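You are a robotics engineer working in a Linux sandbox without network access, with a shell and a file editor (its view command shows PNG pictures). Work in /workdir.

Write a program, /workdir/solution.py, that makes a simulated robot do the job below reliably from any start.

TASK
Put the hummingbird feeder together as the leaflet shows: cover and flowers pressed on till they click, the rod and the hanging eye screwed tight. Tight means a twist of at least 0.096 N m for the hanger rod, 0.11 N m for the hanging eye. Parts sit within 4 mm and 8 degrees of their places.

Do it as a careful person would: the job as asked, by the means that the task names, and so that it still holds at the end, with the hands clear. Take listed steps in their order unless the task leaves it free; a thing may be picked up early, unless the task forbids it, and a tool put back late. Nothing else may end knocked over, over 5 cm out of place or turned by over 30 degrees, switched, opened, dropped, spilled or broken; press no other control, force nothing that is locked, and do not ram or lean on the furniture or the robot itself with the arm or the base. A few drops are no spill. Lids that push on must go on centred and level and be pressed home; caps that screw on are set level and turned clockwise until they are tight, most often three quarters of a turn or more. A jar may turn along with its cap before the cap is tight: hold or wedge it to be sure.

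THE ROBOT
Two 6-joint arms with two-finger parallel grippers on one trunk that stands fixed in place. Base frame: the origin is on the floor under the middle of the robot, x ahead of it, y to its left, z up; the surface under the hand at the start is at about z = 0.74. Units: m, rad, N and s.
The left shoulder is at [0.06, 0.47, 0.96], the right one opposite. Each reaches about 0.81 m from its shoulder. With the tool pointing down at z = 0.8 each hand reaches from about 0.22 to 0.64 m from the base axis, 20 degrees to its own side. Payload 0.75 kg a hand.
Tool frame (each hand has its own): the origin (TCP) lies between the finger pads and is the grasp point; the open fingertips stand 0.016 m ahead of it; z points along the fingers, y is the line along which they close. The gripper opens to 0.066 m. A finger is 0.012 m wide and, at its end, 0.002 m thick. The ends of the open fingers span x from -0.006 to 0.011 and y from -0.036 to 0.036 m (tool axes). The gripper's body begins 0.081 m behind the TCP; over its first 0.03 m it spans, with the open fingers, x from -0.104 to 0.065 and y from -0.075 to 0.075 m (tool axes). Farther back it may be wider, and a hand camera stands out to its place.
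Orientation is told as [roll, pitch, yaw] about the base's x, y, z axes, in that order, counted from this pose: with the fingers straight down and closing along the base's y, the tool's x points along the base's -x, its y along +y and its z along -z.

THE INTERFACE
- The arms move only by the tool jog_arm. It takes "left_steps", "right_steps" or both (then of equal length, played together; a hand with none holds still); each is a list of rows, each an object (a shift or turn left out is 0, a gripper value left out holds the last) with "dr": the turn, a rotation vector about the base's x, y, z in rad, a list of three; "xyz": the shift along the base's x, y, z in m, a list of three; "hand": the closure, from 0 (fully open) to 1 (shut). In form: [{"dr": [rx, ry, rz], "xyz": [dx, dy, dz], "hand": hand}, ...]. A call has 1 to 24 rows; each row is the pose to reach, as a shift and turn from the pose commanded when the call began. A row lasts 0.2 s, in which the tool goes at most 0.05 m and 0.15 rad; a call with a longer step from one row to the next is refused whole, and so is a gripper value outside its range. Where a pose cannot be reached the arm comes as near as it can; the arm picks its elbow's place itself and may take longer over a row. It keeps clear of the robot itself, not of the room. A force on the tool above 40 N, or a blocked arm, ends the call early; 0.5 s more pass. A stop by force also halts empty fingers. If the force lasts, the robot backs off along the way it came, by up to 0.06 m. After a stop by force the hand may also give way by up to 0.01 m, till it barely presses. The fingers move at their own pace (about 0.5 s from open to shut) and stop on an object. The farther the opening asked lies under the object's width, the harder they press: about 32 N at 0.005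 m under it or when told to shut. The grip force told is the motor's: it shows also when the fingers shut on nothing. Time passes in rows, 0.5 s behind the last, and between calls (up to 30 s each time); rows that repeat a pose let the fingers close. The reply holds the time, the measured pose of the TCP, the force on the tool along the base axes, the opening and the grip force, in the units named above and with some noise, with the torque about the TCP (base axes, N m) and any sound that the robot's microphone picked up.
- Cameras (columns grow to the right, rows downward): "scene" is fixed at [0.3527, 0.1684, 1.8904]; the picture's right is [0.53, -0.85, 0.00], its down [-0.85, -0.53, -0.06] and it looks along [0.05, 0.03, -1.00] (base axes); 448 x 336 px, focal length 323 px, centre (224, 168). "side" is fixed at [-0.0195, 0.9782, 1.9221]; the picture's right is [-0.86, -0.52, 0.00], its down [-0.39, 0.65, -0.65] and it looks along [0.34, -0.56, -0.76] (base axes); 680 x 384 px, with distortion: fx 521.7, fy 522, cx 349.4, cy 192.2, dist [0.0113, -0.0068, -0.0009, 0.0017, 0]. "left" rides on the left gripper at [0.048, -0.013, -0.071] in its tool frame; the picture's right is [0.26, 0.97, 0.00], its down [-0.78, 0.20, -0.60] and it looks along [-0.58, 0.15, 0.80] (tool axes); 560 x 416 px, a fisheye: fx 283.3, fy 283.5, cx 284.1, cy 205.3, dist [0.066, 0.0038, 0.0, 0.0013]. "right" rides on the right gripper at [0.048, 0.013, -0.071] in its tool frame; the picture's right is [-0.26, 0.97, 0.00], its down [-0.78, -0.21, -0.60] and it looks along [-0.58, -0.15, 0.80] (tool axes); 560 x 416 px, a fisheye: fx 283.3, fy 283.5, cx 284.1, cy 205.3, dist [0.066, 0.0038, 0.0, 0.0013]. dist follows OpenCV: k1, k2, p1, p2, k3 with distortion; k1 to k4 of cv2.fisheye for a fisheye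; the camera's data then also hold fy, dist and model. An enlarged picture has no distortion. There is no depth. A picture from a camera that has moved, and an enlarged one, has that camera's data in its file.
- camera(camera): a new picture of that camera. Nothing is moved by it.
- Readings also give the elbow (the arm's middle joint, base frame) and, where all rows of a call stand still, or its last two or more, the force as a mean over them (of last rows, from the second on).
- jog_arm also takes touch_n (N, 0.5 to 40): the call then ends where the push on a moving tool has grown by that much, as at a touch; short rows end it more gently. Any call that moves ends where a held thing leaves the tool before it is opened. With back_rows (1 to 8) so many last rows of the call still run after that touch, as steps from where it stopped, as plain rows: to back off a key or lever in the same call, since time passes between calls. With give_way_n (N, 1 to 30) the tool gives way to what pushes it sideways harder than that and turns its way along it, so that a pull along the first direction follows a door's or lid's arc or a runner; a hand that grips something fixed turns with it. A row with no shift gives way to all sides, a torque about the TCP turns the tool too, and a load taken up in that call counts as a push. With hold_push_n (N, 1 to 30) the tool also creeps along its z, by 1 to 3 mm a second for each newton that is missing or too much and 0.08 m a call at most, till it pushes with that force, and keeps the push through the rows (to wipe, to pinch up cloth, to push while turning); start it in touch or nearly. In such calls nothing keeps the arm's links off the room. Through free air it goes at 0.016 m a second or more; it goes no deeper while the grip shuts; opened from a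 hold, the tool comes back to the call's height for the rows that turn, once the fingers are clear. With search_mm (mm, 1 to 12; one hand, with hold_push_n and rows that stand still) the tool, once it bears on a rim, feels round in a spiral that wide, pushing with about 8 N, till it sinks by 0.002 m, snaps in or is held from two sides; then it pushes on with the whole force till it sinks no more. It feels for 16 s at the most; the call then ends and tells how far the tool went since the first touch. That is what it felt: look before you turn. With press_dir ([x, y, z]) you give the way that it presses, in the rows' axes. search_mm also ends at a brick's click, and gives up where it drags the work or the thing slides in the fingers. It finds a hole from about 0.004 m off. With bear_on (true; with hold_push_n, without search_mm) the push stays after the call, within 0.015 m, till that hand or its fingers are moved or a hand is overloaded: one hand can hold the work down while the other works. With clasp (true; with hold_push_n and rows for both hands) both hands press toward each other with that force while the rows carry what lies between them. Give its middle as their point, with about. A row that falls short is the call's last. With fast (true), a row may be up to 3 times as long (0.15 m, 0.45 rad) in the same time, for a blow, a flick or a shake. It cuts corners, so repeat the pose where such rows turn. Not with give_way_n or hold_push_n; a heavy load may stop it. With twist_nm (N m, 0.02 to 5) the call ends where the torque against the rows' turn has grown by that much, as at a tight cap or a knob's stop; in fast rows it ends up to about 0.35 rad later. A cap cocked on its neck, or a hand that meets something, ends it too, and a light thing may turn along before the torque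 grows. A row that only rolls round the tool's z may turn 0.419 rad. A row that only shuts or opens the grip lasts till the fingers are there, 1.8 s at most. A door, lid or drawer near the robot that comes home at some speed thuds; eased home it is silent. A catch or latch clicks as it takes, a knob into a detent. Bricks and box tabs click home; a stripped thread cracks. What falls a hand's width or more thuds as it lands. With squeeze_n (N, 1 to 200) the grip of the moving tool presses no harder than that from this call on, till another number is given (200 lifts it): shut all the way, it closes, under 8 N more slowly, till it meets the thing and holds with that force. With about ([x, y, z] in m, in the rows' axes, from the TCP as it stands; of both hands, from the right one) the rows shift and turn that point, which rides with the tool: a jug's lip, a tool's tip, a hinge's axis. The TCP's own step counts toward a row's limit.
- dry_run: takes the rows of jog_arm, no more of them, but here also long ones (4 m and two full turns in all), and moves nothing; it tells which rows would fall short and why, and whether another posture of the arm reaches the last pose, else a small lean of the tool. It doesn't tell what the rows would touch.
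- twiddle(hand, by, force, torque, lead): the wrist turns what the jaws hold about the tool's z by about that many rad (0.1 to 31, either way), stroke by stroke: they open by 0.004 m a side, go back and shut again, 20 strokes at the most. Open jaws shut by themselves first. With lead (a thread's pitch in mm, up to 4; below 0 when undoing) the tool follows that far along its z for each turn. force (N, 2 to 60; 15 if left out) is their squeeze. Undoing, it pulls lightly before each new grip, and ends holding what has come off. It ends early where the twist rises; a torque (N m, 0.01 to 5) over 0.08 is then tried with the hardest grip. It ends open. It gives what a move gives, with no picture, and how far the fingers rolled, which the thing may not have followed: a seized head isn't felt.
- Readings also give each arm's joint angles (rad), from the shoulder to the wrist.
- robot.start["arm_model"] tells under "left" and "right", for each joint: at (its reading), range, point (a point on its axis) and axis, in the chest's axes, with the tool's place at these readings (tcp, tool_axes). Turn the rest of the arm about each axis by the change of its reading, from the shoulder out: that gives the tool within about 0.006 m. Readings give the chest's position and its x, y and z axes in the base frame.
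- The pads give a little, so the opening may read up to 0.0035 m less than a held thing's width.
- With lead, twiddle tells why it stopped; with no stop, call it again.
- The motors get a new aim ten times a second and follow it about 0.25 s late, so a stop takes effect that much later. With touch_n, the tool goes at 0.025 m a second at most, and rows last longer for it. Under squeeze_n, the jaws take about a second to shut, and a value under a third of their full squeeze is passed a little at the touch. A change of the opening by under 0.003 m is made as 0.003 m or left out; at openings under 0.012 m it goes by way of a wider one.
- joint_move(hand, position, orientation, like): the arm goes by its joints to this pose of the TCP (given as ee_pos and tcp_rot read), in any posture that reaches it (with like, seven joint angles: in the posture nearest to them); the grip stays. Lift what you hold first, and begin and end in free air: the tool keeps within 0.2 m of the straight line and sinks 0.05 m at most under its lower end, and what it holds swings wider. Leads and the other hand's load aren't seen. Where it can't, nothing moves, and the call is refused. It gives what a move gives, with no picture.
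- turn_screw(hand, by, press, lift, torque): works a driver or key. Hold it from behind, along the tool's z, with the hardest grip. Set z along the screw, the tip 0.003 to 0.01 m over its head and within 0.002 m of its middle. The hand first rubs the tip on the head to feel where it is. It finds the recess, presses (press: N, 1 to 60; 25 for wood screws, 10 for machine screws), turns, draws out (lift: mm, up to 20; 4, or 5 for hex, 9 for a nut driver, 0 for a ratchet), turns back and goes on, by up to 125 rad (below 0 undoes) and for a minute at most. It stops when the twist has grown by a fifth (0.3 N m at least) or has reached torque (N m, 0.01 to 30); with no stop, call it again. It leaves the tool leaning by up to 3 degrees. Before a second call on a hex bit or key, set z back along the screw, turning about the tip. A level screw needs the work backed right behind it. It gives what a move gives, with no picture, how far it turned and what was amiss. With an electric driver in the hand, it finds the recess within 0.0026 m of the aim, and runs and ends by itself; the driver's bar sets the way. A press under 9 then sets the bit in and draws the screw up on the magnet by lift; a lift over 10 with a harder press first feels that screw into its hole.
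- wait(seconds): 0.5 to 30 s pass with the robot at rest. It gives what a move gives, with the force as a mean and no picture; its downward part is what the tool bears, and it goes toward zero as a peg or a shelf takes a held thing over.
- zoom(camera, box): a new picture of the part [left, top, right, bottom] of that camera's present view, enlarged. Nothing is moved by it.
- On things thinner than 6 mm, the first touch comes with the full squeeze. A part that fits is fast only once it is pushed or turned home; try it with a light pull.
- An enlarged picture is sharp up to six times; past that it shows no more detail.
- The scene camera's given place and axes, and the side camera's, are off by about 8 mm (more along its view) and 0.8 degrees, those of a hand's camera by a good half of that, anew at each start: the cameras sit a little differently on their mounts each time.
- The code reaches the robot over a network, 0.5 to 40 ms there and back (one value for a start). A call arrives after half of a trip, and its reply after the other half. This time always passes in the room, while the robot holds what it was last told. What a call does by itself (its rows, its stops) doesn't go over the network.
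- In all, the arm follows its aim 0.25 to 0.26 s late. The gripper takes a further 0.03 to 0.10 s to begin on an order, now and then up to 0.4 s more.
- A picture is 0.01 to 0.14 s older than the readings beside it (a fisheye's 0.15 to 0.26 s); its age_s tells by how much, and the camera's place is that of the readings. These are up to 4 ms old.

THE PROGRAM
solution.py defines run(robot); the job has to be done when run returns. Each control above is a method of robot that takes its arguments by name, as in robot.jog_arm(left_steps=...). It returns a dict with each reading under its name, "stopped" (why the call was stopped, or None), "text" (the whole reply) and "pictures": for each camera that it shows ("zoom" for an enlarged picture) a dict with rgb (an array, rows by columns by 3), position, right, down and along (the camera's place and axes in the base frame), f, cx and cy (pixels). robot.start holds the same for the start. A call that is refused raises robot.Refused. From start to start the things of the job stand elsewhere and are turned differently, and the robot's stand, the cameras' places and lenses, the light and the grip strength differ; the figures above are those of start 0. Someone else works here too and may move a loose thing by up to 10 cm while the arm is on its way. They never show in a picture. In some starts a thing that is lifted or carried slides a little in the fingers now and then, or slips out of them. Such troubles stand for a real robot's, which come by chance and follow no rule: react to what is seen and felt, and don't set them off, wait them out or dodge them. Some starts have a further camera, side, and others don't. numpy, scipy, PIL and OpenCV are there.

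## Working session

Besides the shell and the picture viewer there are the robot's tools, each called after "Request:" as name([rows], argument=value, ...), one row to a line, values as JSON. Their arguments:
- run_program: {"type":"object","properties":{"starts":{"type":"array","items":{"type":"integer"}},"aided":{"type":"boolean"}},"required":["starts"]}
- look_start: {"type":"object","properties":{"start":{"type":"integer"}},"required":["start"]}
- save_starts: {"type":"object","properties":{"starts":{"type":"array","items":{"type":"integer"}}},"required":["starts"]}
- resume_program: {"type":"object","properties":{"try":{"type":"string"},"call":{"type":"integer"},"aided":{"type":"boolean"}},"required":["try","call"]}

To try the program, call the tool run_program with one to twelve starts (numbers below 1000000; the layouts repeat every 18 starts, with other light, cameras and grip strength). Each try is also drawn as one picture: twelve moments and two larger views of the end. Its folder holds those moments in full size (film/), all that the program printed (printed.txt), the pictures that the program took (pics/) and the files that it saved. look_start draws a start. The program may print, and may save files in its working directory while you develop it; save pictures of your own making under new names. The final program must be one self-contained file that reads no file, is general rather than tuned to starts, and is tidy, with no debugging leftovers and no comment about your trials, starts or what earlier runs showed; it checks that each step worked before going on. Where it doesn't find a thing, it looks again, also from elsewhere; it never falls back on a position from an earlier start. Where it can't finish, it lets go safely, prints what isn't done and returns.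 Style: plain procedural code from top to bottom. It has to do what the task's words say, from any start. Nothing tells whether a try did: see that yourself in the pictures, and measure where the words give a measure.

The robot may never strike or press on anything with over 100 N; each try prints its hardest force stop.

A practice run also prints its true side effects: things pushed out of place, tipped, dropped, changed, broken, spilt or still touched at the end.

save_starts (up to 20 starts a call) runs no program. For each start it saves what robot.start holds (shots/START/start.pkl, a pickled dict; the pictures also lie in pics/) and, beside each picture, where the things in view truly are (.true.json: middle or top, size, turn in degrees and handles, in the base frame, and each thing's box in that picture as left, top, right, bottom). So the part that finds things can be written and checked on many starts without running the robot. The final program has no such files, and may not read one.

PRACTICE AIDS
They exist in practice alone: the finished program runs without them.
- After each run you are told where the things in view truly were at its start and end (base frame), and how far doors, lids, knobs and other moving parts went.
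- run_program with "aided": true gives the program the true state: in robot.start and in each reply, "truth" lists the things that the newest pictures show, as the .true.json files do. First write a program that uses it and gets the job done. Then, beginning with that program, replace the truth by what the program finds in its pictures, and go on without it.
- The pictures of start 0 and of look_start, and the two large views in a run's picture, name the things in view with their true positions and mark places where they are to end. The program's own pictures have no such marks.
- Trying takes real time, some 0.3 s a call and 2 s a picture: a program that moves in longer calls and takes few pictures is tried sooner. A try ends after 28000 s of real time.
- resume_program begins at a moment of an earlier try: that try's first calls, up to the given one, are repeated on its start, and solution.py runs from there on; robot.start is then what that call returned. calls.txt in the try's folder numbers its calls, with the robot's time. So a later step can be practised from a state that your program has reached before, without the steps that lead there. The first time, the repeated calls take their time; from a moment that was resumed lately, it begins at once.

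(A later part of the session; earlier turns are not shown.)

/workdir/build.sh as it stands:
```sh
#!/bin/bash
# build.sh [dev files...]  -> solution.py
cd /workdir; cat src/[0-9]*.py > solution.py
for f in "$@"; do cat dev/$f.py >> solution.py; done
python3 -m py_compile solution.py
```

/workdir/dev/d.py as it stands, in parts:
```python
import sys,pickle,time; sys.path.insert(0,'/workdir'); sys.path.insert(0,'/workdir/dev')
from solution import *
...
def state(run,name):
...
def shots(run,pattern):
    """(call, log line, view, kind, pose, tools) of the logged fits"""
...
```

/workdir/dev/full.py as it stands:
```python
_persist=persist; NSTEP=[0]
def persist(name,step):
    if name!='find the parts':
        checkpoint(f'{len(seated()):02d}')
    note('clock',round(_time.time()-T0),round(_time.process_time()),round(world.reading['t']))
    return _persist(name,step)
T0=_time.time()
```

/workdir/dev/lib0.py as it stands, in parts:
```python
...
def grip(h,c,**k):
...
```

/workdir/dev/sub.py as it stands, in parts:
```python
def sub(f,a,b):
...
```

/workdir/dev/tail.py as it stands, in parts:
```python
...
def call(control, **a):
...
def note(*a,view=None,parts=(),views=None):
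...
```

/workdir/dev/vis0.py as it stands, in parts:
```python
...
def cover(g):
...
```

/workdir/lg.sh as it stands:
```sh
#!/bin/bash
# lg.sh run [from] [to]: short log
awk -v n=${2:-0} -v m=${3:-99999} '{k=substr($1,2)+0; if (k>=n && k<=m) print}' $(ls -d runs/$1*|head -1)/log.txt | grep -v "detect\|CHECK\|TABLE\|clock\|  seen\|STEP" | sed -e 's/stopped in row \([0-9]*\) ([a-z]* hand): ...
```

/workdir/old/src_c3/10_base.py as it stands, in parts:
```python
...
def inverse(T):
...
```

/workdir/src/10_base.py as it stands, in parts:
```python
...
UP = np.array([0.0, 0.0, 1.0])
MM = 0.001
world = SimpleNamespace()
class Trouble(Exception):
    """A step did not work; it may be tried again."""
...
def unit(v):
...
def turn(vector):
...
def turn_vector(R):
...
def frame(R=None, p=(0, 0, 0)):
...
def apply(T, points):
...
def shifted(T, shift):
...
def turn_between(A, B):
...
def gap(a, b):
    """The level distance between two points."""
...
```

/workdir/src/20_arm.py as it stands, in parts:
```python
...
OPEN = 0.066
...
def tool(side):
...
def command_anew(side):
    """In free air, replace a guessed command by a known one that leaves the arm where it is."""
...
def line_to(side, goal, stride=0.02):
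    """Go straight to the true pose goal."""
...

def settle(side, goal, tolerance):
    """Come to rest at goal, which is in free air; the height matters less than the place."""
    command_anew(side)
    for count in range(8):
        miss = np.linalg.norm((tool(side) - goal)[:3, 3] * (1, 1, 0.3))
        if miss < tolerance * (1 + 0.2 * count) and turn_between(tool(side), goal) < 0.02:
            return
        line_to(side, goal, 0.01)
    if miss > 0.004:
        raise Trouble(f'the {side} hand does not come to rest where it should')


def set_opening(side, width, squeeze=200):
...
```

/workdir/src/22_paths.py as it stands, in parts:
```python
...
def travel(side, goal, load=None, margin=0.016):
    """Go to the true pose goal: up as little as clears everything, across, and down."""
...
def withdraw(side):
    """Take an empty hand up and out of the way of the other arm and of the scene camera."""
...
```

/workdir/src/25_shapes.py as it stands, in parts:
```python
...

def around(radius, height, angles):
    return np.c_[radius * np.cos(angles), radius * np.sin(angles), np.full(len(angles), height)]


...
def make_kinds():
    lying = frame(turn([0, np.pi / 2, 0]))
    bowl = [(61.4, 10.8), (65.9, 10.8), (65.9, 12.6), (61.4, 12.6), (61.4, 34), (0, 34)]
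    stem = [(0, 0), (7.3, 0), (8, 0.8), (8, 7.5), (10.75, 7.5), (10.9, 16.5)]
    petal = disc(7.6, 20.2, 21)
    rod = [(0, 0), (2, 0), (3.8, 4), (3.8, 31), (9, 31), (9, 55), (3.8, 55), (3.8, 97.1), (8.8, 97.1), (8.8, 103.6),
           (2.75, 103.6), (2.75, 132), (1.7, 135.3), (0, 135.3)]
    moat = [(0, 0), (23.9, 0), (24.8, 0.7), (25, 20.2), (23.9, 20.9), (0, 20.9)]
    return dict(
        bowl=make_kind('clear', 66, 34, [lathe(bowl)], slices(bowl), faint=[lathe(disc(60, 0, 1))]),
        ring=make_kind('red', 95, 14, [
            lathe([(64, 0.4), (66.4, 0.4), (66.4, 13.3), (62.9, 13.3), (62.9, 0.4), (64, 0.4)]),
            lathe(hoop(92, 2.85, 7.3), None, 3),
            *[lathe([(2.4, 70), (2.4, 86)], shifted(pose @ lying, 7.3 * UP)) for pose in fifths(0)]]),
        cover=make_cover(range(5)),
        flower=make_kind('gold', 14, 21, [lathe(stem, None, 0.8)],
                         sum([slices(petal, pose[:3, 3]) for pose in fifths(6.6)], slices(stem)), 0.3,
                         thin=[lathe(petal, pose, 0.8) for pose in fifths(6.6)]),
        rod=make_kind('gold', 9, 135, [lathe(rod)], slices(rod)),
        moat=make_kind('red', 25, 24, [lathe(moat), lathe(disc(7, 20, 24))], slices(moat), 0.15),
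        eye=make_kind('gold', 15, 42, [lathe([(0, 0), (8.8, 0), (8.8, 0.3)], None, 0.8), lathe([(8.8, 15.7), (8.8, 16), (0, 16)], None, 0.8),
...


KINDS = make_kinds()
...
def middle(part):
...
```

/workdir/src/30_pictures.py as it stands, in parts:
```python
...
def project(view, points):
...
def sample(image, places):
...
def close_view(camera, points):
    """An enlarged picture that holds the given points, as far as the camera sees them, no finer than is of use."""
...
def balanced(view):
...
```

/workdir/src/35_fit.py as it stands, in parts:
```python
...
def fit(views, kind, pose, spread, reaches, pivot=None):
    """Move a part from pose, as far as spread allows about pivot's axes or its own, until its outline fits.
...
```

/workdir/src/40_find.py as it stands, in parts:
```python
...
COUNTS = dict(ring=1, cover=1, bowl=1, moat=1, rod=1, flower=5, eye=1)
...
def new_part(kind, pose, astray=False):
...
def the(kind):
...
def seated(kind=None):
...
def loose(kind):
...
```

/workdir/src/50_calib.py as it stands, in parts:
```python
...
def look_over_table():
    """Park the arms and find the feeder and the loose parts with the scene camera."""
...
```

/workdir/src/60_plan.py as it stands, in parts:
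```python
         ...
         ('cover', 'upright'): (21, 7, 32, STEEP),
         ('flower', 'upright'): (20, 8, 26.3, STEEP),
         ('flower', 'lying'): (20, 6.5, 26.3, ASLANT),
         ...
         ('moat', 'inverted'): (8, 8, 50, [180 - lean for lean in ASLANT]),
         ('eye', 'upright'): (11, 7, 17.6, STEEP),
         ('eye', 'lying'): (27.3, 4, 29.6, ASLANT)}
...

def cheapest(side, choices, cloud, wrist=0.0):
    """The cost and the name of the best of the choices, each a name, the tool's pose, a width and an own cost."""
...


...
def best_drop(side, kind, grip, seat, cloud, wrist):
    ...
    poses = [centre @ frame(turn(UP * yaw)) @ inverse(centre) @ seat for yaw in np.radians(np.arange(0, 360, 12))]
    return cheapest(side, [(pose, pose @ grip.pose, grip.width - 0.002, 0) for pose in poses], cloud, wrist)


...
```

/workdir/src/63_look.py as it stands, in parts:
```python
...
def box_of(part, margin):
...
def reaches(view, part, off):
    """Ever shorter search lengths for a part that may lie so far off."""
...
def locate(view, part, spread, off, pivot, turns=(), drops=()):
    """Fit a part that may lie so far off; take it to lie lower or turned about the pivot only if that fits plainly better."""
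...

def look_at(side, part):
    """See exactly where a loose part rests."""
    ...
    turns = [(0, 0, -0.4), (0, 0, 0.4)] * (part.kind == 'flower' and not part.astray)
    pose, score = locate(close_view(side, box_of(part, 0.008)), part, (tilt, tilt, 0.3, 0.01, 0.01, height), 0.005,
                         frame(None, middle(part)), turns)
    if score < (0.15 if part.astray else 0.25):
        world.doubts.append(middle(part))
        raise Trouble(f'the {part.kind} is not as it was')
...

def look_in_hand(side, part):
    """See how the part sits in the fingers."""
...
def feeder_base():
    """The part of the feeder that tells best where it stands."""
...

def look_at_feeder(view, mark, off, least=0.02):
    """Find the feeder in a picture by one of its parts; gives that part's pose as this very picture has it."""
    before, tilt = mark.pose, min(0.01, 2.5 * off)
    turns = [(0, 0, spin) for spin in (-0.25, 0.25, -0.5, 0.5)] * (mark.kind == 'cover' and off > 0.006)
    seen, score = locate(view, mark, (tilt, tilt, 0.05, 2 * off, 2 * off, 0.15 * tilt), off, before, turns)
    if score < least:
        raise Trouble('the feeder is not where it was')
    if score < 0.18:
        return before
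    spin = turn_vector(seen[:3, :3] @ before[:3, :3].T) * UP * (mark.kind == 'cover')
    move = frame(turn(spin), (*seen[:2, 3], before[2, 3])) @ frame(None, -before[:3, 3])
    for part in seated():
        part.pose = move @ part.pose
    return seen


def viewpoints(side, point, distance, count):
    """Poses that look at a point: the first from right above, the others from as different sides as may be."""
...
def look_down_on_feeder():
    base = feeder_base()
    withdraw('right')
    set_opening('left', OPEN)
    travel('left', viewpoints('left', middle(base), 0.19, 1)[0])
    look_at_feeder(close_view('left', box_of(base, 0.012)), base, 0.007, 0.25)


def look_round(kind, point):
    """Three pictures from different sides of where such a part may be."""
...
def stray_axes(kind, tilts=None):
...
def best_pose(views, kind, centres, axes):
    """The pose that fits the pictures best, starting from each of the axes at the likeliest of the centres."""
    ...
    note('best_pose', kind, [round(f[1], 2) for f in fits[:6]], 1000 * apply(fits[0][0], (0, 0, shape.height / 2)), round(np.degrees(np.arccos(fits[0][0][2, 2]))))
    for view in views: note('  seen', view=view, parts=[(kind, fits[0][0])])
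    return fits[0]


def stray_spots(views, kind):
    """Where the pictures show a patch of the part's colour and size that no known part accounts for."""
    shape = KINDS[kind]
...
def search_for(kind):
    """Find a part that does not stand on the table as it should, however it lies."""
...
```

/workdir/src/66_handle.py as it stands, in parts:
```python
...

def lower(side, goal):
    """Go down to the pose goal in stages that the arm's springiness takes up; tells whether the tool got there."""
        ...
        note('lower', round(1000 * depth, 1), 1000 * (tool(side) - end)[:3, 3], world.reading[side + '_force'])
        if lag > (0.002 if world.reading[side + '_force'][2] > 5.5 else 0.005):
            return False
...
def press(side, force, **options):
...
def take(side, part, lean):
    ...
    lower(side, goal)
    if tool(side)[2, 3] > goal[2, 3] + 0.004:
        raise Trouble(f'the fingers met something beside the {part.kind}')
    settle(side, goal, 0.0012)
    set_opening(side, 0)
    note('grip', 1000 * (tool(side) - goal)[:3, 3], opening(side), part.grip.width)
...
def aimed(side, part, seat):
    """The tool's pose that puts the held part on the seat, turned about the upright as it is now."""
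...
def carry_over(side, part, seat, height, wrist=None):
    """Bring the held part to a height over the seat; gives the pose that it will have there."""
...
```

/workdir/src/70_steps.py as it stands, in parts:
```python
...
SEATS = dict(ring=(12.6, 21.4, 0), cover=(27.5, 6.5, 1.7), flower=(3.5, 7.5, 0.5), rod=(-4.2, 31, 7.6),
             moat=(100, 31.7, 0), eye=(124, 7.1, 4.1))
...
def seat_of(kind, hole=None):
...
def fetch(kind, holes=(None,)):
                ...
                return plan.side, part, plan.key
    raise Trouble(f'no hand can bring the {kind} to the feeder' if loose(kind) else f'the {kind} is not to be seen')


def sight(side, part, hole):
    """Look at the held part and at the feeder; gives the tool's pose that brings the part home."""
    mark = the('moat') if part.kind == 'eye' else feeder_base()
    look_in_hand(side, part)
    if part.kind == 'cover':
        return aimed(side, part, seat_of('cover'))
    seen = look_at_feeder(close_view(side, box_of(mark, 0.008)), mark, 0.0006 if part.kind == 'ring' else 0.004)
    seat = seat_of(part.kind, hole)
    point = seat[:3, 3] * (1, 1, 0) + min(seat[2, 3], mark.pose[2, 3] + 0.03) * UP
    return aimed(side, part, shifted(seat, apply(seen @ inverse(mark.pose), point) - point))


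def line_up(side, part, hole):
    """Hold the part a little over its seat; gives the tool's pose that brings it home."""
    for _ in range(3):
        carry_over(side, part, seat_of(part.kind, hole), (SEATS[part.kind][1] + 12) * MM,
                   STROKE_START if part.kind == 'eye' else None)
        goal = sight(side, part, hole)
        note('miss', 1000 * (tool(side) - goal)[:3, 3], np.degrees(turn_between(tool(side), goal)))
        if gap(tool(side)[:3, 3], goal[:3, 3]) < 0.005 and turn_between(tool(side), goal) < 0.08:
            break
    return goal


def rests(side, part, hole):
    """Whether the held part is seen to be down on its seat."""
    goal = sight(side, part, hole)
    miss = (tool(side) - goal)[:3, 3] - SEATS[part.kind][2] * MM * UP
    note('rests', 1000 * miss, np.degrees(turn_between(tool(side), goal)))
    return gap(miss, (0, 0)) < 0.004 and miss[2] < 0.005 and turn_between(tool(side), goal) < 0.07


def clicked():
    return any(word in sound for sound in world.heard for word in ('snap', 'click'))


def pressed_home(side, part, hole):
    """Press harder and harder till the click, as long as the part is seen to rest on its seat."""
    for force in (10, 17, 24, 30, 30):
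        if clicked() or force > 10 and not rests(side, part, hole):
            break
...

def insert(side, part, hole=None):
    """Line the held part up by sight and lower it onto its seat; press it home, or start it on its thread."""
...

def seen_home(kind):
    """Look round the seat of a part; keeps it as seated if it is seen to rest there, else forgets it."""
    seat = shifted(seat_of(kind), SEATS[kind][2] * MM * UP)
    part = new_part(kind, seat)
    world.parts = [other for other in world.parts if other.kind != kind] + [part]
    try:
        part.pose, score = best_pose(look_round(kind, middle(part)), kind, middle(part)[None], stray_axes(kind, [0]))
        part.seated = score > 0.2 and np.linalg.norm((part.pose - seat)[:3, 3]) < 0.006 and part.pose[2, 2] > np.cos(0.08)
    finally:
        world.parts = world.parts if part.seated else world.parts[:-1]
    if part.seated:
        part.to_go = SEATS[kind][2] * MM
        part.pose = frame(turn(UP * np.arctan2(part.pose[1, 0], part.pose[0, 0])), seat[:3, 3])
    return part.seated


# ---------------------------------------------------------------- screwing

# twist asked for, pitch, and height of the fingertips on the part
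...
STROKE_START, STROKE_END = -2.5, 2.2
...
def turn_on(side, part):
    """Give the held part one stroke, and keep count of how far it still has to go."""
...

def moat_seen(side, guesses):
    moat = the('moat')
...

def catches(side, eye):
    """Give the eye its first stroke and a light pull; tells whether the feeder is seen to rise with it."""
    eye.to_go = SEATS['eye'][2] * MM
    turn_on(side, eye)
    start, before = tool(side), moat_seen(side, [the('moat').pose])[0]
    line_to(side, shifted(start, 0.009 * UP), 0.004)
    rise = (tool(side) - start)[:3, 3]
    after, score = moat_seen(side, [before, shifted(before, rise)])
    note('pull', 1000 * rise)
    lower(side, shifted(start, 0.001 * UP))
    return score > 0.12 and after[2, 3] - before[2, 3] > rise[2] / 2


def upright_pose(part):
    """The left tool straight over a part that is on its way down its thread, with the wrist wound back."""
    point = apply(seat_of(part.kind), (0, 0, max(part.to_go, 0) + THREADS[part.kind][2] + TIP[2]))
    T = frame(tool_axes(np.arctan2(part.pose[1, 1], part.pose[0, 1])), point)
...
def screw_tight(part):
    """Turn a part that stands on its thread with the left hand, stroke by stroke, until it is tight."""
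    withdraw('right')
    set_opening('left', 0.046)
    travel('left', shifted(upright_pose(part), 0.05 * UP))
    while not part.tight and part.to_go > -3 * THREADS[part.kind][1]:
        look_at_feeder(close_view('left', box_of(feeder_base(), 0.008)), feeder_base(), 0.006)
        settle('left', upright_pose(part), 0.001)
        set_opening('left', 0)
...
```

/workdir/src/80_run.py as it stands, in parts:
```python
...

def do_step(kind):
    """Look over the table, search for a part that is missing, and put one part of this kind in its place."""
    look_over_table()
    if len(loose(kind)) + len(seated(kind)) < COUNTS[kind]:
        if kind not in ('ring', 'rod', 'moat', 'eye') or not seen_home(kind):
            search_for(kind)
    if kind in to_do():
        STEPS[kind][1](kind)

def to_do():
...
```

```bash
cd /workdir; cat > /tmp/e.py <<'EOF'
import sys; sys.path.insert(0,'/workdir/dev')
from sub import sub
sub('60_plan.py',"('flower', 'upright'): (20, 8, 26.3","('flower', 'upright'): (20, 6.5, 26.3")
sub('60_plan.py',"('eye', 'upright'): (11, 7, 17.6","('eye', 'upright'): (11, 6, 17.6")
sub('20_arm.py','''def settle(side, goal, tolerance):
    """Come to rest at goal, which is in free air; the height matters less than the place."""
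    command_anew(side)
    for count in range(8):
        miss = np.linalg.norm((tool(side) - goal)[:3, 3] * (1, 1, 0.3))
        if miss < tolerance * (1 + 0.2 * count) and turn_between(tool(side), goal) < 0.02:
            return
        line_to(side, goal, 0.01)
    if miss > 0.004:
        raise Trouble(f'the {side} hand does not come to rest where it should')
''','''def settle(side, goal, aside, above=0.005):
    """Come to rest at goal, which is in free air, with so much play in place and in height."""
    command_anew(side)
    for count in range(12):
        miss = np.linalg.norm((tool(side) - goal)[:3, 3] / (aside, aside, above))
        if miss < 1 + 0.2 * count and turn_between(tool(side), goal) < 0.02 + 0.002 * count:
            return
        line_to(side, goal, 0.01)
    raise Trouble(f'the {side} hand does not come to rest where it should')
''')
sub('66_handle.py','''    if tool(side)[2, 3] > goal[2, 3] + 0.004:
        raise Trouble(f'the fingers met something beside the {part.kind}')
    settle(side, goal, 0.0012)
''','''    if tool(side)[2, 3] > goal[2, 3] + 0.004 and bears(side):
        raise Trouble(f'the fingers met something beside the {part.kind}')
    settle(side, goal, 0.0014, 0.002)
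''')
sub('66_handle.py','''        if lag > (0.002 if world.reading[side + '_force'][2] > 5.5 else 0.005):''','''        if lag > (0.002 if bears(side) else 0.005):''')
sub('66_handle.py','''def lower(side, goal):''','''def bears(side):
    """Whether more pushes up on the tool than the joints' friction would account for."""
    return world.reading[side + '_force'][2] > 5.5


def lower(side, goal):''')
sub('70_steps.py',"settle('left', upright_pose(part), 0.001)","settle('left', upright_pose(part), 0.001, 0.0025)")
# feeder look without update
sub('63_look.py','''def look_at_feeder(view, mark, off, least=0.02):
    """Find the feeder in a picture by one of its parts; gives that part's pose as this very picture has it."""
    before, tilt = mark.pose, min(0.01, 2.5 * off)
    turns = [(0, 0, spin) for spin in (-0.25, 0.25, -0.5, 0.5)] * (mark.kind == 'cover' and off > 0.006)
    seen, score = locate(view, mark, (tilt, tilt, 0.05, 2 * off, 2 * off, 0.15 * tilt), off, before, turns)
    if score < least:
        raise Trouble('the feeder is not where it was')
    if score < 0.18:
        return before
    spin = turn_vector(seen[:3, :3] @ before[:3, :3].T) * UP * (mark.kind == 'cover')
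    move = frame(turn(spin), (*seen[:2, 3], before[2, 3])) @ frame(None, -before[:3, 3])
    for part in seated():
        part.pose = move @ part.pose
    return seen
''','''def look_at_feeder(side, off, least=0.02):
    """Find the feeder, which may stand so far off; gives its base's pose as this hand's camera now sees it."""
    base, tilt = feeder_base(), min(0.01, 2.5 * off)
    turns = [(0, 0, spin) for spin in (-0.25, 0.25, -0.5, 0.5)] * (base.kind == 'cover' and off > 0.006)
    seen, score = locate(close_view(side, box_of(base, 0.005 + off)), base,
                         (tilt, tilt, 0.05, 2 * off, 2 * off, 0.15 * tilt), off, base.pose, turns)
    if score < least:
        raise Trouble('the feeder is not where it was')
    return seen if score > 0.18 else base.pose


def feeder_is_at(seen):
    """Shift and turn the feeder on the table to where its base has been seen."""
    before = feeder_base().pose
    spin = turn_vector(seen[:3, :3] @ before[:3, :3].T) * UP * bool(seated('cover'))
    move = frame(turn(spin), (*seen[:2, 3], before[2, 3])) @ frame(None, -before[:3, 3])
    for part in seated():
        part.pose = move @ part.pose
''')
sub('63_look.py','''    base = feeder_base()
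    withdraw('right')
    set_opening('left', OPEN)
    travel('left', viewpoints('left', middle(base), 0.19, 1)[0])
    look_at_feeder(close_view('left', box_of(base, 0.012)), base, 0.007, 0.25)
''','''    withdraw('right')
    set_opening('left', OPEN)
    travel('left', viewpoints('left', middle(feeder_base()), 0.19, 1)[0])
    feeder_is_at(look_at_feeder('left', 0.007, 0.25))
''')
s=open('/workdir/src/70_steps.py').read()
a=s.index('def sight'); b=s.index('def insert')
s=s[:a]+'''def sight(side, part, hole):
    """Look at the held part and at the feeder; gives the tool's pose that brings the part home, and the base's pose."""
    base, seat = feeder_base().pose, seat_of(part.kind, hole)
    look_in_hand(side, part)
    seen = base if part.kind == 'cover' else look_at_feeder(side, 0.0006 if part.kind == 'ring' else 0.004)
    point = seat[:3, 3] * (1, 1, 0) + min(seat[2, 3], base[2, 3] + 0.03) * UP
    return aimed(side, part, shifted(seat, apply(seen @ inverse(base), point) - point)), seen


def line_up(side, part, hole):
    """Hold the part a little over its seat; gives the tool's pose that brings it home."""
    for _ in range(3):
        carry_over(side, part, seat_of(part.kind, hole), (SEATS[part.kind][1] + 12) * MM,
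                   STROKE_START if part.kind == 'eye' else None)
        goal, seen = sight(side, part, hole)
        feeder_is_at(seen)
        note('miss', 1000 * (tool(side) - goal)[:3, 3], np.degrees(turn_between(tool(side), goal)))
        if gap(tool(side)[:3, 3], goal[:3, 3]) < 0.005 and turn_between(tool(side), goal) < 0.08:
            break
    return goal


def rests(side, part, hole):
    """Whether the held part is seen to be down on its seat."""
    goal = sight(side, part, hole)[0]
    miss = (tool(side) - goal)[:3, 3] - SEATS[part.kind][2] * MM * UP
    note('rests', 1000 * miss, np.degrees(turn_between(tool(side), goal)))
    return gap(miss, (0, 0)) < 0.0045 and miss[2] < 0.005 and turn_between(tool(side), goal) < 0.09


def clicked():
    return any(word in sound for sound in world.heard for word in ('snap', 'click'))


def pressed_home(side, part, hole):
    """Press harder and harder till the click, as long as the part is seen to rest on its seat."""
    for force in (10, 17, 24, 30, 30):
        if clicked() or force > 10 and not rests(side, part, hole):
            break
        press(side, force)
    press(side, 1)
    if force == 30 and not clicked():
        raise Trouble(f'the {part.kind} does not click')
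    return clicked()


'''+s[b:]
a=s.index('def moat_seen'); b=s.index('def upright_pose')
s=s[:a]+'''def catches(side, eye):
    """Give the eye its first stroke and a light pull; it has not caught if the feeder is seen to stay behind."""
    eye.to_go = SEATS['eye'][2] * MM
    turn_on(side, eye)
    start, before = tool(side), look_at_feeder(side, 0.006, -1)
    line_to(side, shifted(start, 0.012 * UP), 0.004)
    rise = (tool(side) - start)[:3, 3]
    view = close_view(side, box_of(the('cover'), 0.012))
    after, score = max((fit([view], 'cover', shifted(before, share * rise), (0.01, 0.01, 0.02, 0.005, 0.005, 0.002),
                            reaches(view, the('cover'), 0.005)) for share in (0, 1)), key=lambda result: result[1])
    note('pull', 1000 * rise, round(score, 2), 1000 * (after - before)[:3, 3], view=view, parts=[('cover', after)])
    lower(side, shifted(start, 0.001 * UP))
    return score < 0.2 or after[2, 3] - before[2, 3] > min(0.4 * rise[2], rise[2] - 0.004)


'''+s[b:]
a=s.index('def seen_home'); b=s.index('# ---------------------------------------------------------------- screwing')
s=s[:a]+'''def seen_home(kind):
    """Look round the seat of a part and tell whether it rests there; one that lies there awry counts as astray."""
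    seat = seat_of(kind)
    part = new_part(kind, shifted(seat, SEATS[kind][2] * MM * UP), astray=True)
    world.parts, score = [other for other in world.parts if other.kind != kind] + [part], 0
    try:
        part.pose, score = best_pose(look_round(kind, middle(part)), kind, middle(part)[None], stray_axes(kind, [0]))
    finally:
        world.parts = world.parts if score > 0.2 else world.parts[:-1]
    off = (part.pose - seat)[:3, 3]
    part.to_go = np.clip(off[2], 0, SEATS[kind][2] * MM)
    if score > 0.2 and np.linalg.norm(off - part.to_go * UP) < 0.006 and part.pose[2, 2] > np.cos(0.09):
        part.pose = frame(turn(UP * np.arctan2(part.pose[1, 0], part.pose[0, 0])), seat[:3, 3] + part.to_go * UP)
        part.seated, part.astray = True, False
    return part.seated


'''+s[b:]
open('/workdir/src/70_steps.py','w').write(s)
sub('70_steps.py',"look_at_feeder(close_view('left', box_of(feeder_base(), 0.008)), feeder_base(), 0.006)","feeder_is_at(look_at_feeder('left', 0.006))")
sub('70_steps.py','''    raise Trouble(f'no hand can bring''','''    world.doubts += [middle(part) for part in loose(kind)]
    raise Trouble(f'no hand can bring''')
sub('80_run.py','''    look_over_table()
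    if len(loose(kind)) + len(seated(kind)) < COUNTS[kind]:
        if kind not in ('ring', 'rod', 'moat', 'eye') or not seen_home(kind):
            search_for(kind)
''','''    look_over_table()
    if missing(kind) and kind in ('ring', 'rod', 'moat', 'eye'):
        seen_home(kind)
    if missing(kind):
        search_for(kind)
''')
sub('80_run.py','''def do_step(kind):''','''def missing(kind):
    return len(loose(kind)) + len(seated(kind)) < COUNTS[kind]


def do_step(kind):''')
# moat side
sub('63_look.py','''def look_at(side, part):''','''def moat_reversed(views, pose):
    """The moat's outline is alike from both ends: whether its dark hollow is not at the end where pose has it."""
    doubt = 0.0
    for view, (height, way) in product(views, ((MOAT_RIM, 1), (0, -1))):
        rings = np.array([around(radius, height, np.arange(36) * np.pi / 18) for radius in np.arange(12, 24.1, 0.5)])
        red = sample(balanced(view), project(view, apply(pose, rings * MM)))[..., 0] + 0.01
        facing = way * pose[:3, 2] @ unit(view['pose'][:3, 3] - pose[:3, 3]) > 0.4
        doubt += way * facing * (np.median(red[:-5].min(axis=0) / red[-5:].max(axis=0)) - 0.63)
    return doubt > 0


def look_at(side, part):''')
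sub('63_look.py','''    pose, score = locate(close_view(side, box_of(part, 0.008)), part, (tilt, tilt, 0.3, 0.01, 0.01, height), 0.005,
                         frame(None, middle(part)), turns)
    if score < (0.15 if part.astray else 0.25):
''','''    view = close_view(side, box_of(part, 0.008))
    pose, score = locate(view, part, (tilt, tilt, 0.3, 0.01, 0.01, height), 0.005, frame(None, middle(part)), turns)
    if score < (0.15 if part.astray else 0.25) or part.kind == 'moat' and moat_reversed([view], pose):
''')
sub('63_look.py','''    for view in views: note('  seen', view=view, parts=[(kind, fits[0][0])])
    return fits[0]
''','''    for view in views: note('  seen', view=view, parts=[(kind, fits[0][0])])
    pose, score = fits[0]
    if kind == 'moat' and moat_reversed(views, pose):
        pose = pose @ frame(turn([np.pi, 0, 0]), MOAT_RIM * MM * UP)
    return pose, score
''')
sub('25_shapes.py',"(23.9, 20.9), (0, 20.9)]","(23.9, MOAT_RIM), (0, MOAT_RIM)]")
sub('25_shapes.py',"def around(radius","MOAT_RIM = 20.9\n\n\ndef around(radius")
# camera over the cover
sub('60_plan.py','''    return cheapest(side, [(pose, pose @ grip.pose, grip.width - 0.002, 0) for pose in poses], cloud, wrist)
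''','''    return cheapest(side, [(pose, pose @ grip.pose, grip.width - 0.002, view_cost(kind, pose @ grip.pose)) for pose in poses],
                    cloud, wrist)
''')
sub('60_plan.py','''def cheapest(side''','''def view_cost(kind, T):
    """A flower is lined up best with the hand's camera over the middle of the cover."""
    return 0.12 * (1 - unit(T[:2, 0]) @ unit((feeder_base().pose - T)[:2, 3])) if kind == 'flower' else 0.0


def cheapest(side''')
EOF
python3 /tmp/e.py; ./build.sh tail full; cat > dev/p13.py <<'EOF'
from d import *
np.set_printoptions(precision=1,suppress=True)
for run in sys.argv[1:]:
    state(run,'03'); out=[]
    for n,l,v,k,pose,tools in shots(run,'locate moat'):
        if float(l.split()[4])>.22 and pose[2,2]>.99:
            r=[]; held=v['opening']<.06
            for sh in (.15,.45):
                KINDS['moat'].sheen=sh
                r.append(fit([v],k,pose,(.015,.025,.05,.001,.001,.001) if held else (.003,.003,.3,.01,.01,2e-5),(7,5,3,3,2,2)))
            out.append(f"{'H' if held else 'P'} {r[0][1]:.2f}>{r[1][1]:.2f} {1000*gap(r[0][0][:3,3],r[1][0][:3,3]):.1f}")
    print(' | '.join(out))
EOF
cd dev; python3 p13.py 048_start{18,19,21,22,25,26}
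```

```text
P 0.34>0.34 0.2 | H 0.92>0.83 0.2 | P 0.37>0.46 0.2 | P 0.61>0.92 0.0 | H 0.55>0.43 0.2 | H 0.42>0.35 0.2
P 0.46>0.76 0.2 | H 0.51>0.47 0.1 | H 0.34>0.25 0.1
P 0.67>0.57 0.7 | H 0.77>0.90 0.1 | P 0.40>0.27 2.6 | P 0.50>0.57 0.2 | H 0.56>0.53 0.6 | H 0.45>0.37 0.3
P 0.39>0.39 1.3 | H 0.76>0.85 0.2 | P 0.37>0.33 2.2 | P 0.63>0.70 0.1 | H 0.53>0.54 0.3 | H 0.72>0.25 0.1 | P 0.92>1.00 0.0 | P 0.97>0.97 0.0 | H 0.51>0.46 0.1 | H 0.43>0.42 0.0
P 0.82>1.00 0.0 | H 0.76>0.30 0.1 | P 0.57>0.50 0.3 | P 0.48>0.50 0.1 | H 0.54>0.42 0.2 | H 0.44>0.29 0.1
P 0.43>0.32 2.3 | H 0.79>0.90 0.1 | P 0.33>0.28 2.3 | P 0.25>0.38 0.6 | H 0.62>0.37 0.1 | H 0.55>0.25 0.6
```

```bash
cd /workdir; sed -i 's/if score < (0.15 if part.astray else 0.25)/if score < (0.15 if part.astray else 0.2)/' src/63_look.py; cat >> dev/full.py <<'EOF'
_run=run
def run(robot):
    _run(robot)
    for cam in ('scene',):
        r=call('camera',camera=cam)
        if r.get('truth'): print('END tilts',[(t['name'].split()[-1],t['tilt']) for t in r['truth'] if t['tilt']>2 and t['name'].split()[-1] in KINDS],'todo',to_do())
EOF
./build.sh tail full
```

```text
(no output)
```

Request:
run_program(starts=[27,28,29,30,31,32], aided=true)

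```text
start 27: the program ran to its end; ended at 1332 s after 860 calls; force stops 0; side effects: none; picture: runs/049_start27/film.png
truly, at the start (base frame, m): nectar bowl middle [0.528, 0.239, 0.757], turned 134.0 degrees; perch ring middle [0.426, 0.532, 0.751], turned -87.0 degrees; ant moat middle [0.538, -0.246, 0.752], turned 16.0 degrees; feeder cover middle [0.569, -0.017, 0.757], turned -95.0 degrees; feeding flower middle [0.364, 0.02, 0.754], turned -90.0 degrees; feeding flower middle [0.364, -0.042, 0.754], turned -90.0 degrees; feeding flower middle [0.364, -0.104, 0.754], turned -90.0 degrees; feeding flower middle [0.507, 0.109, 0.75], turned -22.0 degrees; feeding flower middle [0.435, -0.017, 0.754], turned 143.0 degrees; hanger rod middle [0.594, 0.561, 0.753], turned -177.0 degrees; hanging eye middle [0.422, -0.167, 0.765], turned -90.0 degrees; cream parts tray middle [0.482, -0.075, 0.747], turned -90.0 degrees
truly, at the end (base frame, m): nectar bowl middle [0.407, 0.21, 0.757], turned 112.0 degrees; perch ring middle [0.406, 0.209, 0.759], turned -157.0 degrees; ant moat middle [0.407, 0.211, 0.88], turned 114.0 degrees; feeder cover middle [0.407, 0.21, 0.781], turned 71.0 degrees; feeding flower middle [0.406, 0.166, 0.781], turned -98.0 degrees; feeding flower middle [0.365, 0.197, 0.781], turned -61.0 degrees; feeding flower middle [0.382, 0.246, 0.781], turned 83.0 degrees; feeding flower middle [0.449, 0.196, 0.781], turned -24.0 degrees; feeding flower middle [0.434, 0.245, 0.781], turned -157.0 degrees; hanger rod middle [0.407, 0.21, 0.832], turned 168.0 degrees; hanging eye middle [0.407, 0.21, 0.913], turned 84.0 degrees; cream parts tray middle [0.467, 0.545, 0.747], turned -87.0 degrees
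END tilts [] todo []

start 28: the program ran to its end; ended at 1690 s after 1307 calls; force stops 0; side effects: none; picture: runs/049_start28/film.png
truly, at the start (base frame, m): nectar bowl middle [0.538, 0.151, 0.757], turned -97.0 degrees; perch ring middle [0.483, 0.457, 0.751], turned -86.0 degrees; ant moat middle [0.668, -0.224, 0.756], turned -7.0 degrees; feeder cover middle [0.593, -0.1, 0.757], turned -82.0 degrees; feeding flower middle [0.4, -0.072, 0.754], turned -82.0 degrees; feeding flower middle [0.408, -0.134, 0.754], turned -82.0 degrees; feeding flower middle [0.417, -0.195, 0.754], turned -82.0 degrees; feeding flower middle [0.448, 0.038, 0.75], turned 118.0 degrees; feeding flower middle [0.452, -0.073, 0.754], turned -113.0 degrees; hanger rod middle [0.65, 0.489, 0.753], turned -176.0 degrees; hanging eye middle [0.483, -0.249, 0.765], turned -82.0 degrees; cream parts tray middle [0.53, -0.15, 0.747], turned -82.0 degrees
truly, at the end (base frame, m): nectar bowl middle [0.463, 0.178, 0.757], turned -97.0 degrees; perch ring middle [0.463, 0.176, 0.759], turned -125.0 degrees; ant moat middle [0.668, -0.223, 0.756], turned -7.0 degrees; feeder cover middle [0.567, -0.09, 0.757], turned -113.0 degrees; feeding flower middle [0.4, -0.072, 0.754], turned -82.0 degrees; feeding flower middle [0.409, -0.133, 0.754], turned -82.0 degrees; feeding flower middle [0.418, -0.195, 0.754], turned -82.0 degrees; feeding flower middle [0.448, 0.038, 0.75], turned 118.0 degrees; feeding flower middle [0.453, -0.072, 0.754], turned -113.0 degrees; hanger rod middle [0.65, 0.489, 0.753], turned -176.0 degrees; hanging eye middle [0.484, -0.249, 0.765], turned -82.0 degrees
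Trying to press the cover on: no hand can bring the cover to the feeder
Trying to press the cover on: no hand can bring the cover to the feeder
Trying to press the cover on: no hand can bring the cover to the feeder
Trying to press the cover on: no hand can bring the cover to the feeder
Trying to press the cover on: no hand can bring the cover to the feeder
Trying to press the cover on: no hand can bring the cover to the feeder
Trying to press the cover on: no hand can bring the cover to the feeder
Trying to press the cover on: no hand can bring the cover to the feeder
Trying to press the cover on: no hand can bring the cover to the feeder
Giving up: could not press the cover on. Not done: press the cover on; press the flowers in; screw the rod in; put the moat on; screw the eye on
END tilts [('rod', 90)] todo ['cover', 'flower', 'rod', 'moat', 'eye']

start 29: the program ran to its end; ended at 1486 s after 930 calls; force stops 0; side effects: none; picture: runs/049_start29/film.png
truly, at the start (base frame, m): nectar bowl middle [0.506, 0.201, 0.757], turned 59.0 degrees; perch ring middle [0.503, 0.465, 0.751], turned -91.0 degrees; ant moat middle [0.601, -0.245, 0.756], turned -92.0 degrees; feeder cover middle [0.601, -0.086, 0.757], turned 109.0 degrees; feeding flower middle [0.419, -0.052, 0.754], turned -92.0 degrees; feeding flower middle [0.417, -0.114, 0.754], turned -92.0 degrees; feeding flower middle [0.415, -0.176, 0.754], turned -92.0 degrees; feeding flower middle [0.502, 0.029, 0.75], turned 100.0 degrees; feeding flower middle [0.478, -0.147, 0.754], turned -92.0 degrees; hanger rod middle [0.672, 0.482, 0.753], turned 179.0 degrees; hanging eye middle [0.471, -0.241, 0.765], turned -92.0 degrees; cream parts tray middle [0.534, -0.151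, 0.747], turned -92.0 degrees
truly, at the end (base frame, m): nectar bowl middle [0.451, 0.161, 0.757], turned 47.0 degrees; perch ring middle [0.45, 0.16, 0.759], turned -151.0 degrees; ant moat middle [0.45, 0.161, 0.88], turned -113.0 degrees; feeder cover middle [0.451, 0.161, 0.781], turned 161.0 degrees; feeding flower middle [0.495, 0.16, 0.781], turned -55.0 degrees; feeding flower middle [0.415, 0.136, 0.781], turned 63.0 degrees; feeding flower middle [0.416, 0.187, 0.781], turned -7.0 degrees; feeding flower middle [0.464, 0.119, 0.781], turned 90.0 degrees; feeding flower middle [0.465, 0.202, 0.781], turned -175.0 degrees; hanger rod middle [0.451, 0.161, 0.832], turned -151.0 degrees; hanging eye middle [0.451, 0.161, 0.913], turned 78.0 degrees
Trying to stand the bowl in a free place: the bowl is not as it was
END tilts [] todo []

start 30: the program ran to its end; ended at 1607 s after 990 calls; force stops 0; side effects: none; picture: runs/049_start30/film.png
truly, at the start (base frame, m): nectar bowl middle [0.529, 0.118, 0.757], turned -18.0 degrees; perch ring middle [0.476, 0.403, 0.751], turned -92.0 degrees; ant moat middle [0.619, -0.279, 0.756], turned 166.0 degrees; feeder cover middle [0.593, -0.148, 0.757], turned -89.0 degrees; feeding flower middle [0.404, -0.097, 0.754], turned -89.0 degrees; feeding flower middle [0.405, -0.159, 0.754], turned -89.0 degrees; feeding flower middle [0.406, -0.221, 0.754], turned -89.0 degrees; feeding flower middle [0.565, -0.015, 0.75], turned -103.0 degrees; feeding flower middle [0.452, -0.01, 0.75], turned -44.0 degrees; hanger rod middle [0.645, 0.419, 0.753], turned 178.0 degrees; hanging eye middle [0.465, -0.283, 0.765], turned -89.0 degrees; cream parts tray middle [0.523, -0.19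, 0.747], turned -89.0 degrees
truly, at the end (base frame, m): nectar bowl middle [0.445, 0.17, 0.757], turned -45.0 degrees; perch ring middle [0.444, 0.169, 0.759], turned -128.0 degrees; ant moat middle [0.444, 0.171, 0.88], turned -151.0 degrees; feeder cover middle [0.445, 0.17, 0.781], turned -10.0 degrees; feeding flower middle [0.477, 0.201, 0.781], turned 159.0 degrees; feeding flower middle [0.426, 0.21, 0.781], turned 158.0 degrees; feeding flower middle [0.401, 0.164, 0.781], turned 73.0 degrees; feeding flower middle [0.437, 0.127, 0.781], turned -154.0 degrees; feeding flower middle [0.484, 0.15, 0.781], turned -45.0 degrees; hanger rod middle [0.445, 0.17, 0.832], turned -152.0 degrees; hanging eye middle [0.445, 0.17, 0.913], turned 81.0 degrees
Trying to stand the bowl in a free place: the bowl is not as it was
END tilts [] todo []

start 31: the program ran to its end; ended at 1852 s after 1298 calls; force stops 0; side effects: none; picture: runs/049_start31/film.png
truly, at the start (base frame, m): nectar bowl middle [0.576, 0.229, 0.757], turned -44.0 degrees; perch ring middle [0.512, 0.482, 0.751], turned -91.0 degrees; ant moat middle [0.594, -0.154, 0.756], turned 74.0 degrees; feeder cover middle [0.602, -0.035, 0.757], turned -90.0 degrees; feeding flower middle [0.414, 0.02, 0.754], turned -90.0 degrees; feeding flower middle [0.414, -0.042, 0.754], turned -90.0 degrees; feeding flower middle [0.414, -0.104, 0.754], turned -90.0 degrees; feeding flower middle [0.494, 0.016, 0.754], turned 106.0 degrees; feeding flower middle [0.476, -0.073, 0.754], turned -90.0 degrees; hanger rod middle [0.681, 0.5, 0.753], turned 179.0 degrees; hanging eye middle [0.472, -0.167, 0.765], turned -90.0 degrees; cream parts tray middle [0.532, -0.075,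 0.747], turned -90.0 degrees
truly, at the end (base frame, m): nectar bowl middle [0.469, 0.159, 0.757], turned -54.0 degrees; perch ring middle [0.469, 0.158, 0.759], turned -127.0 degrees; ant moat middle [0.594, -0.154, 0.756], turned 74.0 degrees; feeder cover middle [0.469, 0.159, 0.781], turned -44.0 degrees; feeding flower middle [0.49, 0.12, 0.781], turned -78.0 degrees; feeding flower middle [0.439, 0.127, 0.781], turned -141.0 degrees; feeding flower middle [0.475, 0.56, 0.754], turned 109.0 degrees; feeding flower middle [0.512, 0.167, 0.781], turned 152.0 degrees; feeding flower middle [0.475, 0.202, 0.781], turned 15.0 degrees; hanger rod middle [0.682, 0.5, 0.753], turned 179.0 degrees; hanging eye middle [0.472, -0.167, 0.765], turned -90.0 degrees
Trying to press the flowers in: the flower is not to be seen in the fingers
Trying to press the flowers in: the flower is not as it was
Trying to press the flowers in: the flower is not as it was
Trying to press the flowers in: no hand can bring the flower to the feeder
Trying to press the flowers in: no hand can bring the flower to the feeder
Trying to press the flowers in: no hand can bring the flower to the feeder
Trying to press the flowers in: no hand can bring the flower to the feeder
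Trying to press the flowers in: no hand can bring the flower to the feeder
Trying to press the flowers in: no hand can bring the flower to the feeder
Giving up: could not press the flowers in. Not done: press the flowers in; screw the rod in; put the moat on; screw the eye on
END tilts [('flower', 180), ('rod', 90)] todo ['flower', 'rod', 'moat', 'eye']

start 32: the program ran to its end; ended at 1949 s after 1288 calls; force stops 0; side effects: none; picture: runs/049_start32/film.png
truly, at the start (base frame, m): nectar bowl middle [0.441, 0.226, 0.757], turned 152.0 degrees; perch ring middle [0.443, 0.487, 0.751], turned -91.0 degrees; ant moat middle [0.618, -0.196, 0.756], turned 170.0 degrees; feeder cover middle [0.566, -0.075, 0.757], turned 104.0 degrees; feeding flower middle [0.363, -0.054, 0.754], turned -86.0 degrees; feeding flower middle [0.367, -0.116, 0.754], turned -86.0 degrees; feeding flower middle [0.371, -0.178, 0.754], turned -86.0 degrees; feeding flower middle [0.403, 0.056, 0.75], turned 169.0 degrees; feeding flower middle [0.438, -0.016, 0.755], turned -123.0 degrees; hanger rod middle [0.613, 0.503, 0.753], turned 179.0 degrees; hanging eye middle [0.432, -0.237, 0.765], turned -86.0 degrees; cream parts tray middle [0.487, -0.141, 0.747], turned -86.0 degrees
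truly, at the end (base frame, m): nectar bowl middle [0.408, 0.208, 0.757], turned 135.0 degrees; perch ring middle [0.407, 0.208, 0.759], turned -155.0 degrees; ant moat middle [0.409, 0.208, 0.88], turned -129.0 degrees; feeder cover middle [0.408, 0.208, 0.781], turned 13.0 degrees; feeding flower middle [0.371, 0.185, 0.781], turned -154.0 degrees; feeding flower middle [0.375, 0.236, 0.781], turned 23.0 degrees; feeding flower middle [0.426, 0.248, 0.781], turned -70.0 degrees; feeding flower middle [0.418, 0.165, 0.781], turned 157.0 degrees; feeding flower middle [0.452, 0.204, 0.781], turned -114.0 degrees; hanger rod middle [0.408, 0.208, 0.832], turned 179.0 degrees; hanging eye middle [0.408, 0.208, 0.913], turned 89.0 degrees
Trying to screw the eye on: the left hand cannot bring the eye to its place
Trying to screw the eye on: the eye does not go onto its seat
Trying to screw the eye on: the left hand cannot bring the eye to its place
Trying to screw the eye on: the eye does not go onto its seat
END tilts [] todo []
```

```bash
cd /workdir; ./lg.sh 049_start28 195 330 | grep "PLAN\|TAKE\|TROUB\|best_pose\|grip" | head -24; echo; ./lg.sh 049_start31 | grep -v "^\[[0-9]*\] lower\|feeder shift" | awk '/TROUBLE/{c++} c<4' | tail -32
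```

```text
[205] PLAN cover inf ((0.47), 'right', array([ 0.57, -0.1 ]))
[205] TAKE cover right 20 [ 598.09 -108.82 757.59] upright
[215] grip [-0.1 0. 0.56] 0.0307 0.032
[228] PLAN cover inf ((0.31), 'right', array([ 0.57, -0.1 ]))
[228] TAKE cover right 20 [ 569.99 -100.03 757.5 ] upright
[238] grip [ 0.89 -0.07 1.29] 0.0307 0.032
[251] PLAN cover inf ((0.31), 'right', array([ 0.57, -0.1 ]))
[251] TAKE cover right 20 [569.31 -99.56 757.5 ] upright
[260] grip [ 0.38 0.39 -1.15] 0.0305 0.032
[273] PLAN cover inf ((0.31), 'right', array([ 0.57, -0.1 ]))
[273] TAKE cover right 20 [570.5 -99.2 757.5] upright
[283] grip [-0.44 0.56 0.33] 0.0307 0.032
[296] TROUBLE press the cover on no hand can bring the cover to the feeder
[329] best_pose cover [(0.71), (0.71), (0.71), (0.71), (0.71), (0.71)] [570.97 -98.74 757.47] 0
[329] PLAN cover inf ((0.32), 'right', array([ 0.57, -0.1 ]))
[329] TAKE cover right 20 [570.97 -98.74 757.47] upright

[534] locate flower 0.03 0.03 [ 0.08 -1.04 0.24] [-0.88 0.5 -0.16]
[541] locate flower -0.36 -0.36 [-2.67 -3.21 -0. ] [ 0. -0. -2.59]
[541] TROUBLE press the flowers in the flower is not as it was
[554] PLAN flower 0.65 left None
[554] TAKE flower left 0.0 [456.35 459.55 754.49] upright
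[558] locate flower -0.33 -0.17 [-2.44 3.35 -0. ] [ -0.06 0.04 -16.59]
[558] TROUBLE press the flowers in the flower is not as it was
[588] best_pose flower [(0.99), (0.99), (0.99), (0.99), (0.99), (0.99)] [460.19 463.21 754.08] 178
[588] PLAN flower inf ((0.08), 'left', array([0.47, 0.56]))
[588] TAKE flower left None [460.19 463.21 754.08] inverted
[592] locate flower 0.94 0.94 [ 0. -0.27 0.12] [0.58 0.28 0.32]
[598] grip [ 0.21 -0.61 -0.32] 0.02 0.027484607976663984
[604] locate flower 0.74 0.74 [-0.37 0.07 0.13] [ 0.04 0.09 -0.32]
[611] locate flower 0.92 0.92 [0.02 0.12 0.38] [ 0.1 0.72 -0.4 ]
[611] PLAN flower inf ((0.12), 'left', array([0.47, 0.56]))
[611] TAKE flower left None [471.25 560.41 754.51] inverted
[615] locate flower 0.91 0.91 [-0.13 -0.1 0.24] [-0.48 -0.95 0.45]
[620] grip [ 2.02 -0.45 0.38] 0.02 0.02749191594153762
[626] locate flower 0.69 0.69 [ 0.25 0.32 -0.06] [ 0.3 -0.4 -0.16]
[633] locate flower 0.91 0.91 [0.21 0.13 0.41] [ 0.05 -0.92 0.39]
[633] PLAN flower inf ((0.12), 'left', array([0.47, 0.56]))
[633] TAKE flower left None [473.44 560.14 754.49] inverted
[637] locate flower 0.92 0.92 [-0.43 0.15 0.22] [-0.65 -0.97 -0.57]
[642] grip [-0.34 0.59 -1.25] 0.02 0.027515484914723585
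[648] locate flower 0.71 0.71 [-0.51 -0.17 -0.14] [0.02 0.04 0.36]
[656] locate flower 0.93 0.93 [-0.25 0.41 0.37] [ 0.01 -0.94 -0.13]
[656] PLAN flower inf ((0.12), 'left', array([0.47, 0.56]))
[656] TAKE flower left None [470.31 560.4 754.45] inverted
[660] locate flower 0.91 0.91 [-0.15 -0.04 0.36] [-0.34 -0.96 0.33]
[665] grip [0.07 0.55 0.06] 0.02 0.02749031240533335
[671] locate flower 0.72 0.72 [-0. -0.49 -0.22] [-0.12 -0.44 -0.29]
[678] locate flower 0.91 0.91 [0.01 0.2 0.51] [ 0.04 -0.85 0.27]
```

```bash
cd /workdir; ./lg.sh 049_start32 | awk '/PLAN eye/{c++} c>=2' | grep -v "feeder shift" | head -48
```

```text
[789] PLAN eye 0.64 left None
[789] TAKE eye left 0.0 [329.18 21.36 761. ] upright
[797] locate eye 0.56 0.56 [ 0.2 0.62 -0. ] [-0.11 0.1 0.45]
[800] lower 14.7 [ 0.13 2.24 -1.54] [-1.4, 1.4, 3.6]
[801] lower 5.2 [ 0.65 0.62 -0.6 ] [-5.7, 8.8, 1.8]
[802] grip [ 0.77 -0.49 -0.77] 0.0168 0.0176
[809] locate eye 0.19 0.19 [-0.2 0.31 1.58] [-0.98 -0.63 0.22]
[811] locate cover 0.56 0.56 [-0.18 -0.82 0.64] [ 0.09 0.24 -0. ]
[811] miss [ 0.35 1.26 20.69] 1.0205716646468384
[813] lower 9.1 [0.01 0.26 6.6 ] [-8.5, 7.0, 7.8]
[813] z [0.01 0.26 9.2 ] False
[817] locate eye 0.23 0.23 [ 0.21 -0.06 0.23] [-0.73 -0.29 0.61]
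[819] locate cover 0.56 0.56 [ 0.16 -0.06 0.63] [-0. 0.16 0. ]
[819] miss [ 0.29 -1.37 20. ] 1.0947147578335654
[821] lower 8.5 [0.36 0.04 6.87] [-9.4, 6.1, 8.7]
[821] z [0.36 0.04 9.47] False
[825] locate eye 0.22 0.22 [0.08 0.34 0.27] [ 0.04 -0.2 -0.06]
[827] locate cover 0.56 0.56 [ 0.06 -0.19 0.59] [ 0.08 0.24 -0. ]
[827] miss [ 0.13 -0.42 20.07] 0.09084646676618095
[829] lower 10.3 [-3.24 3.83 6.75] [-6.9, 5.5, 13.2]
[829] z [-3.24 3.83 9.35] False
[833] locate eye 0.24 0.24 [-0.05 0.15 0.97] [-0.87 -0.09 -0.25]
[835] locate cover 0.54 0.54 [ 0.11 -0.11 0.73] [ 0.1 0.17 -0. ]
[835] miss [-0.08 -0.33 19.7 ] 0.7386742349342331
[837] lower 8.6 [ 1.49 -0.78 7.2 ] [-7.4, 6.4, 10.1]
[837] z [ 1.49 -0.78 9.8 ] False
[838] TROUBLE screw the eye on the left hand cannot bring the eye to its place
[844] locate eye 0.24 0.54 [-3.2 2.33 -4.1 ] [-3.61 -6.24 -0.47]
[848] lower 17.8 [-0.09 -0.07 0.18] [-0.3, 0.7, 3.0]
[849] lower 10.0 [-0.7 -0.23 2.1 ] [-3.1, 0.2, 9.5]
[854] locate eye 0.62 0.62 [0.08 0.71 0. ] [ 0.05 -0.06 -0.37]
[864] PLAN eye 0.5 left None
[864] TAKE eye left 0.0 [479.8 471.2 765. ] upright
[868] locate eye 0.54 0.54 [-0.78 0.21 0. ] [-0.02 0.09 1.98]
[871] lower 15.2 [-0.89 0.48 -0.22] [1.4, 0.4, 2.9]
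[872] lower 7.0 [0.76 0.56 0.18] [1.5, -0.5, 3.0]
[873] grip [ 1.37 0.27 -0. ] 0.017 0.0176
[879] locate eye 0.25 0.25 [-0.09 -0.67 1.34] [-0.93 -1.17 0.65]
[881] locate cover 0.51 0.51 [0.22 0.19 0.48] [0.15 0.25 0. ]
[881] miss [ 0.4 -1.21 19.79] 1.4038620231157515
[883] lower 9.0 [-0.5 -0.87 7.57] [-9.4, 6.9, 10.2]
[883] z [-0.5 -0.87 10.17] False
[887] locate eye 0.24 0.24 [ 0.02 -0. 0.33] [-0.41 -0.03 0.5 ]
[889] locate cover 0.53 0.53 [ 0.2 -0.7 0.55] [0.06 0.2 0. ]
[889] miss [ 0.9 0.26 18.28] 0.5049679293695047
[891] lower 8.9 [-0.51 -0.21 7.73] [-9.3, 7.3, 10.7]
[891] z [-0.51 -0.21 10.33] False
[895] locate eye 0.23 0.23 [0.05 0.61 0.36] [-0.17 0.07 -0.37]
```

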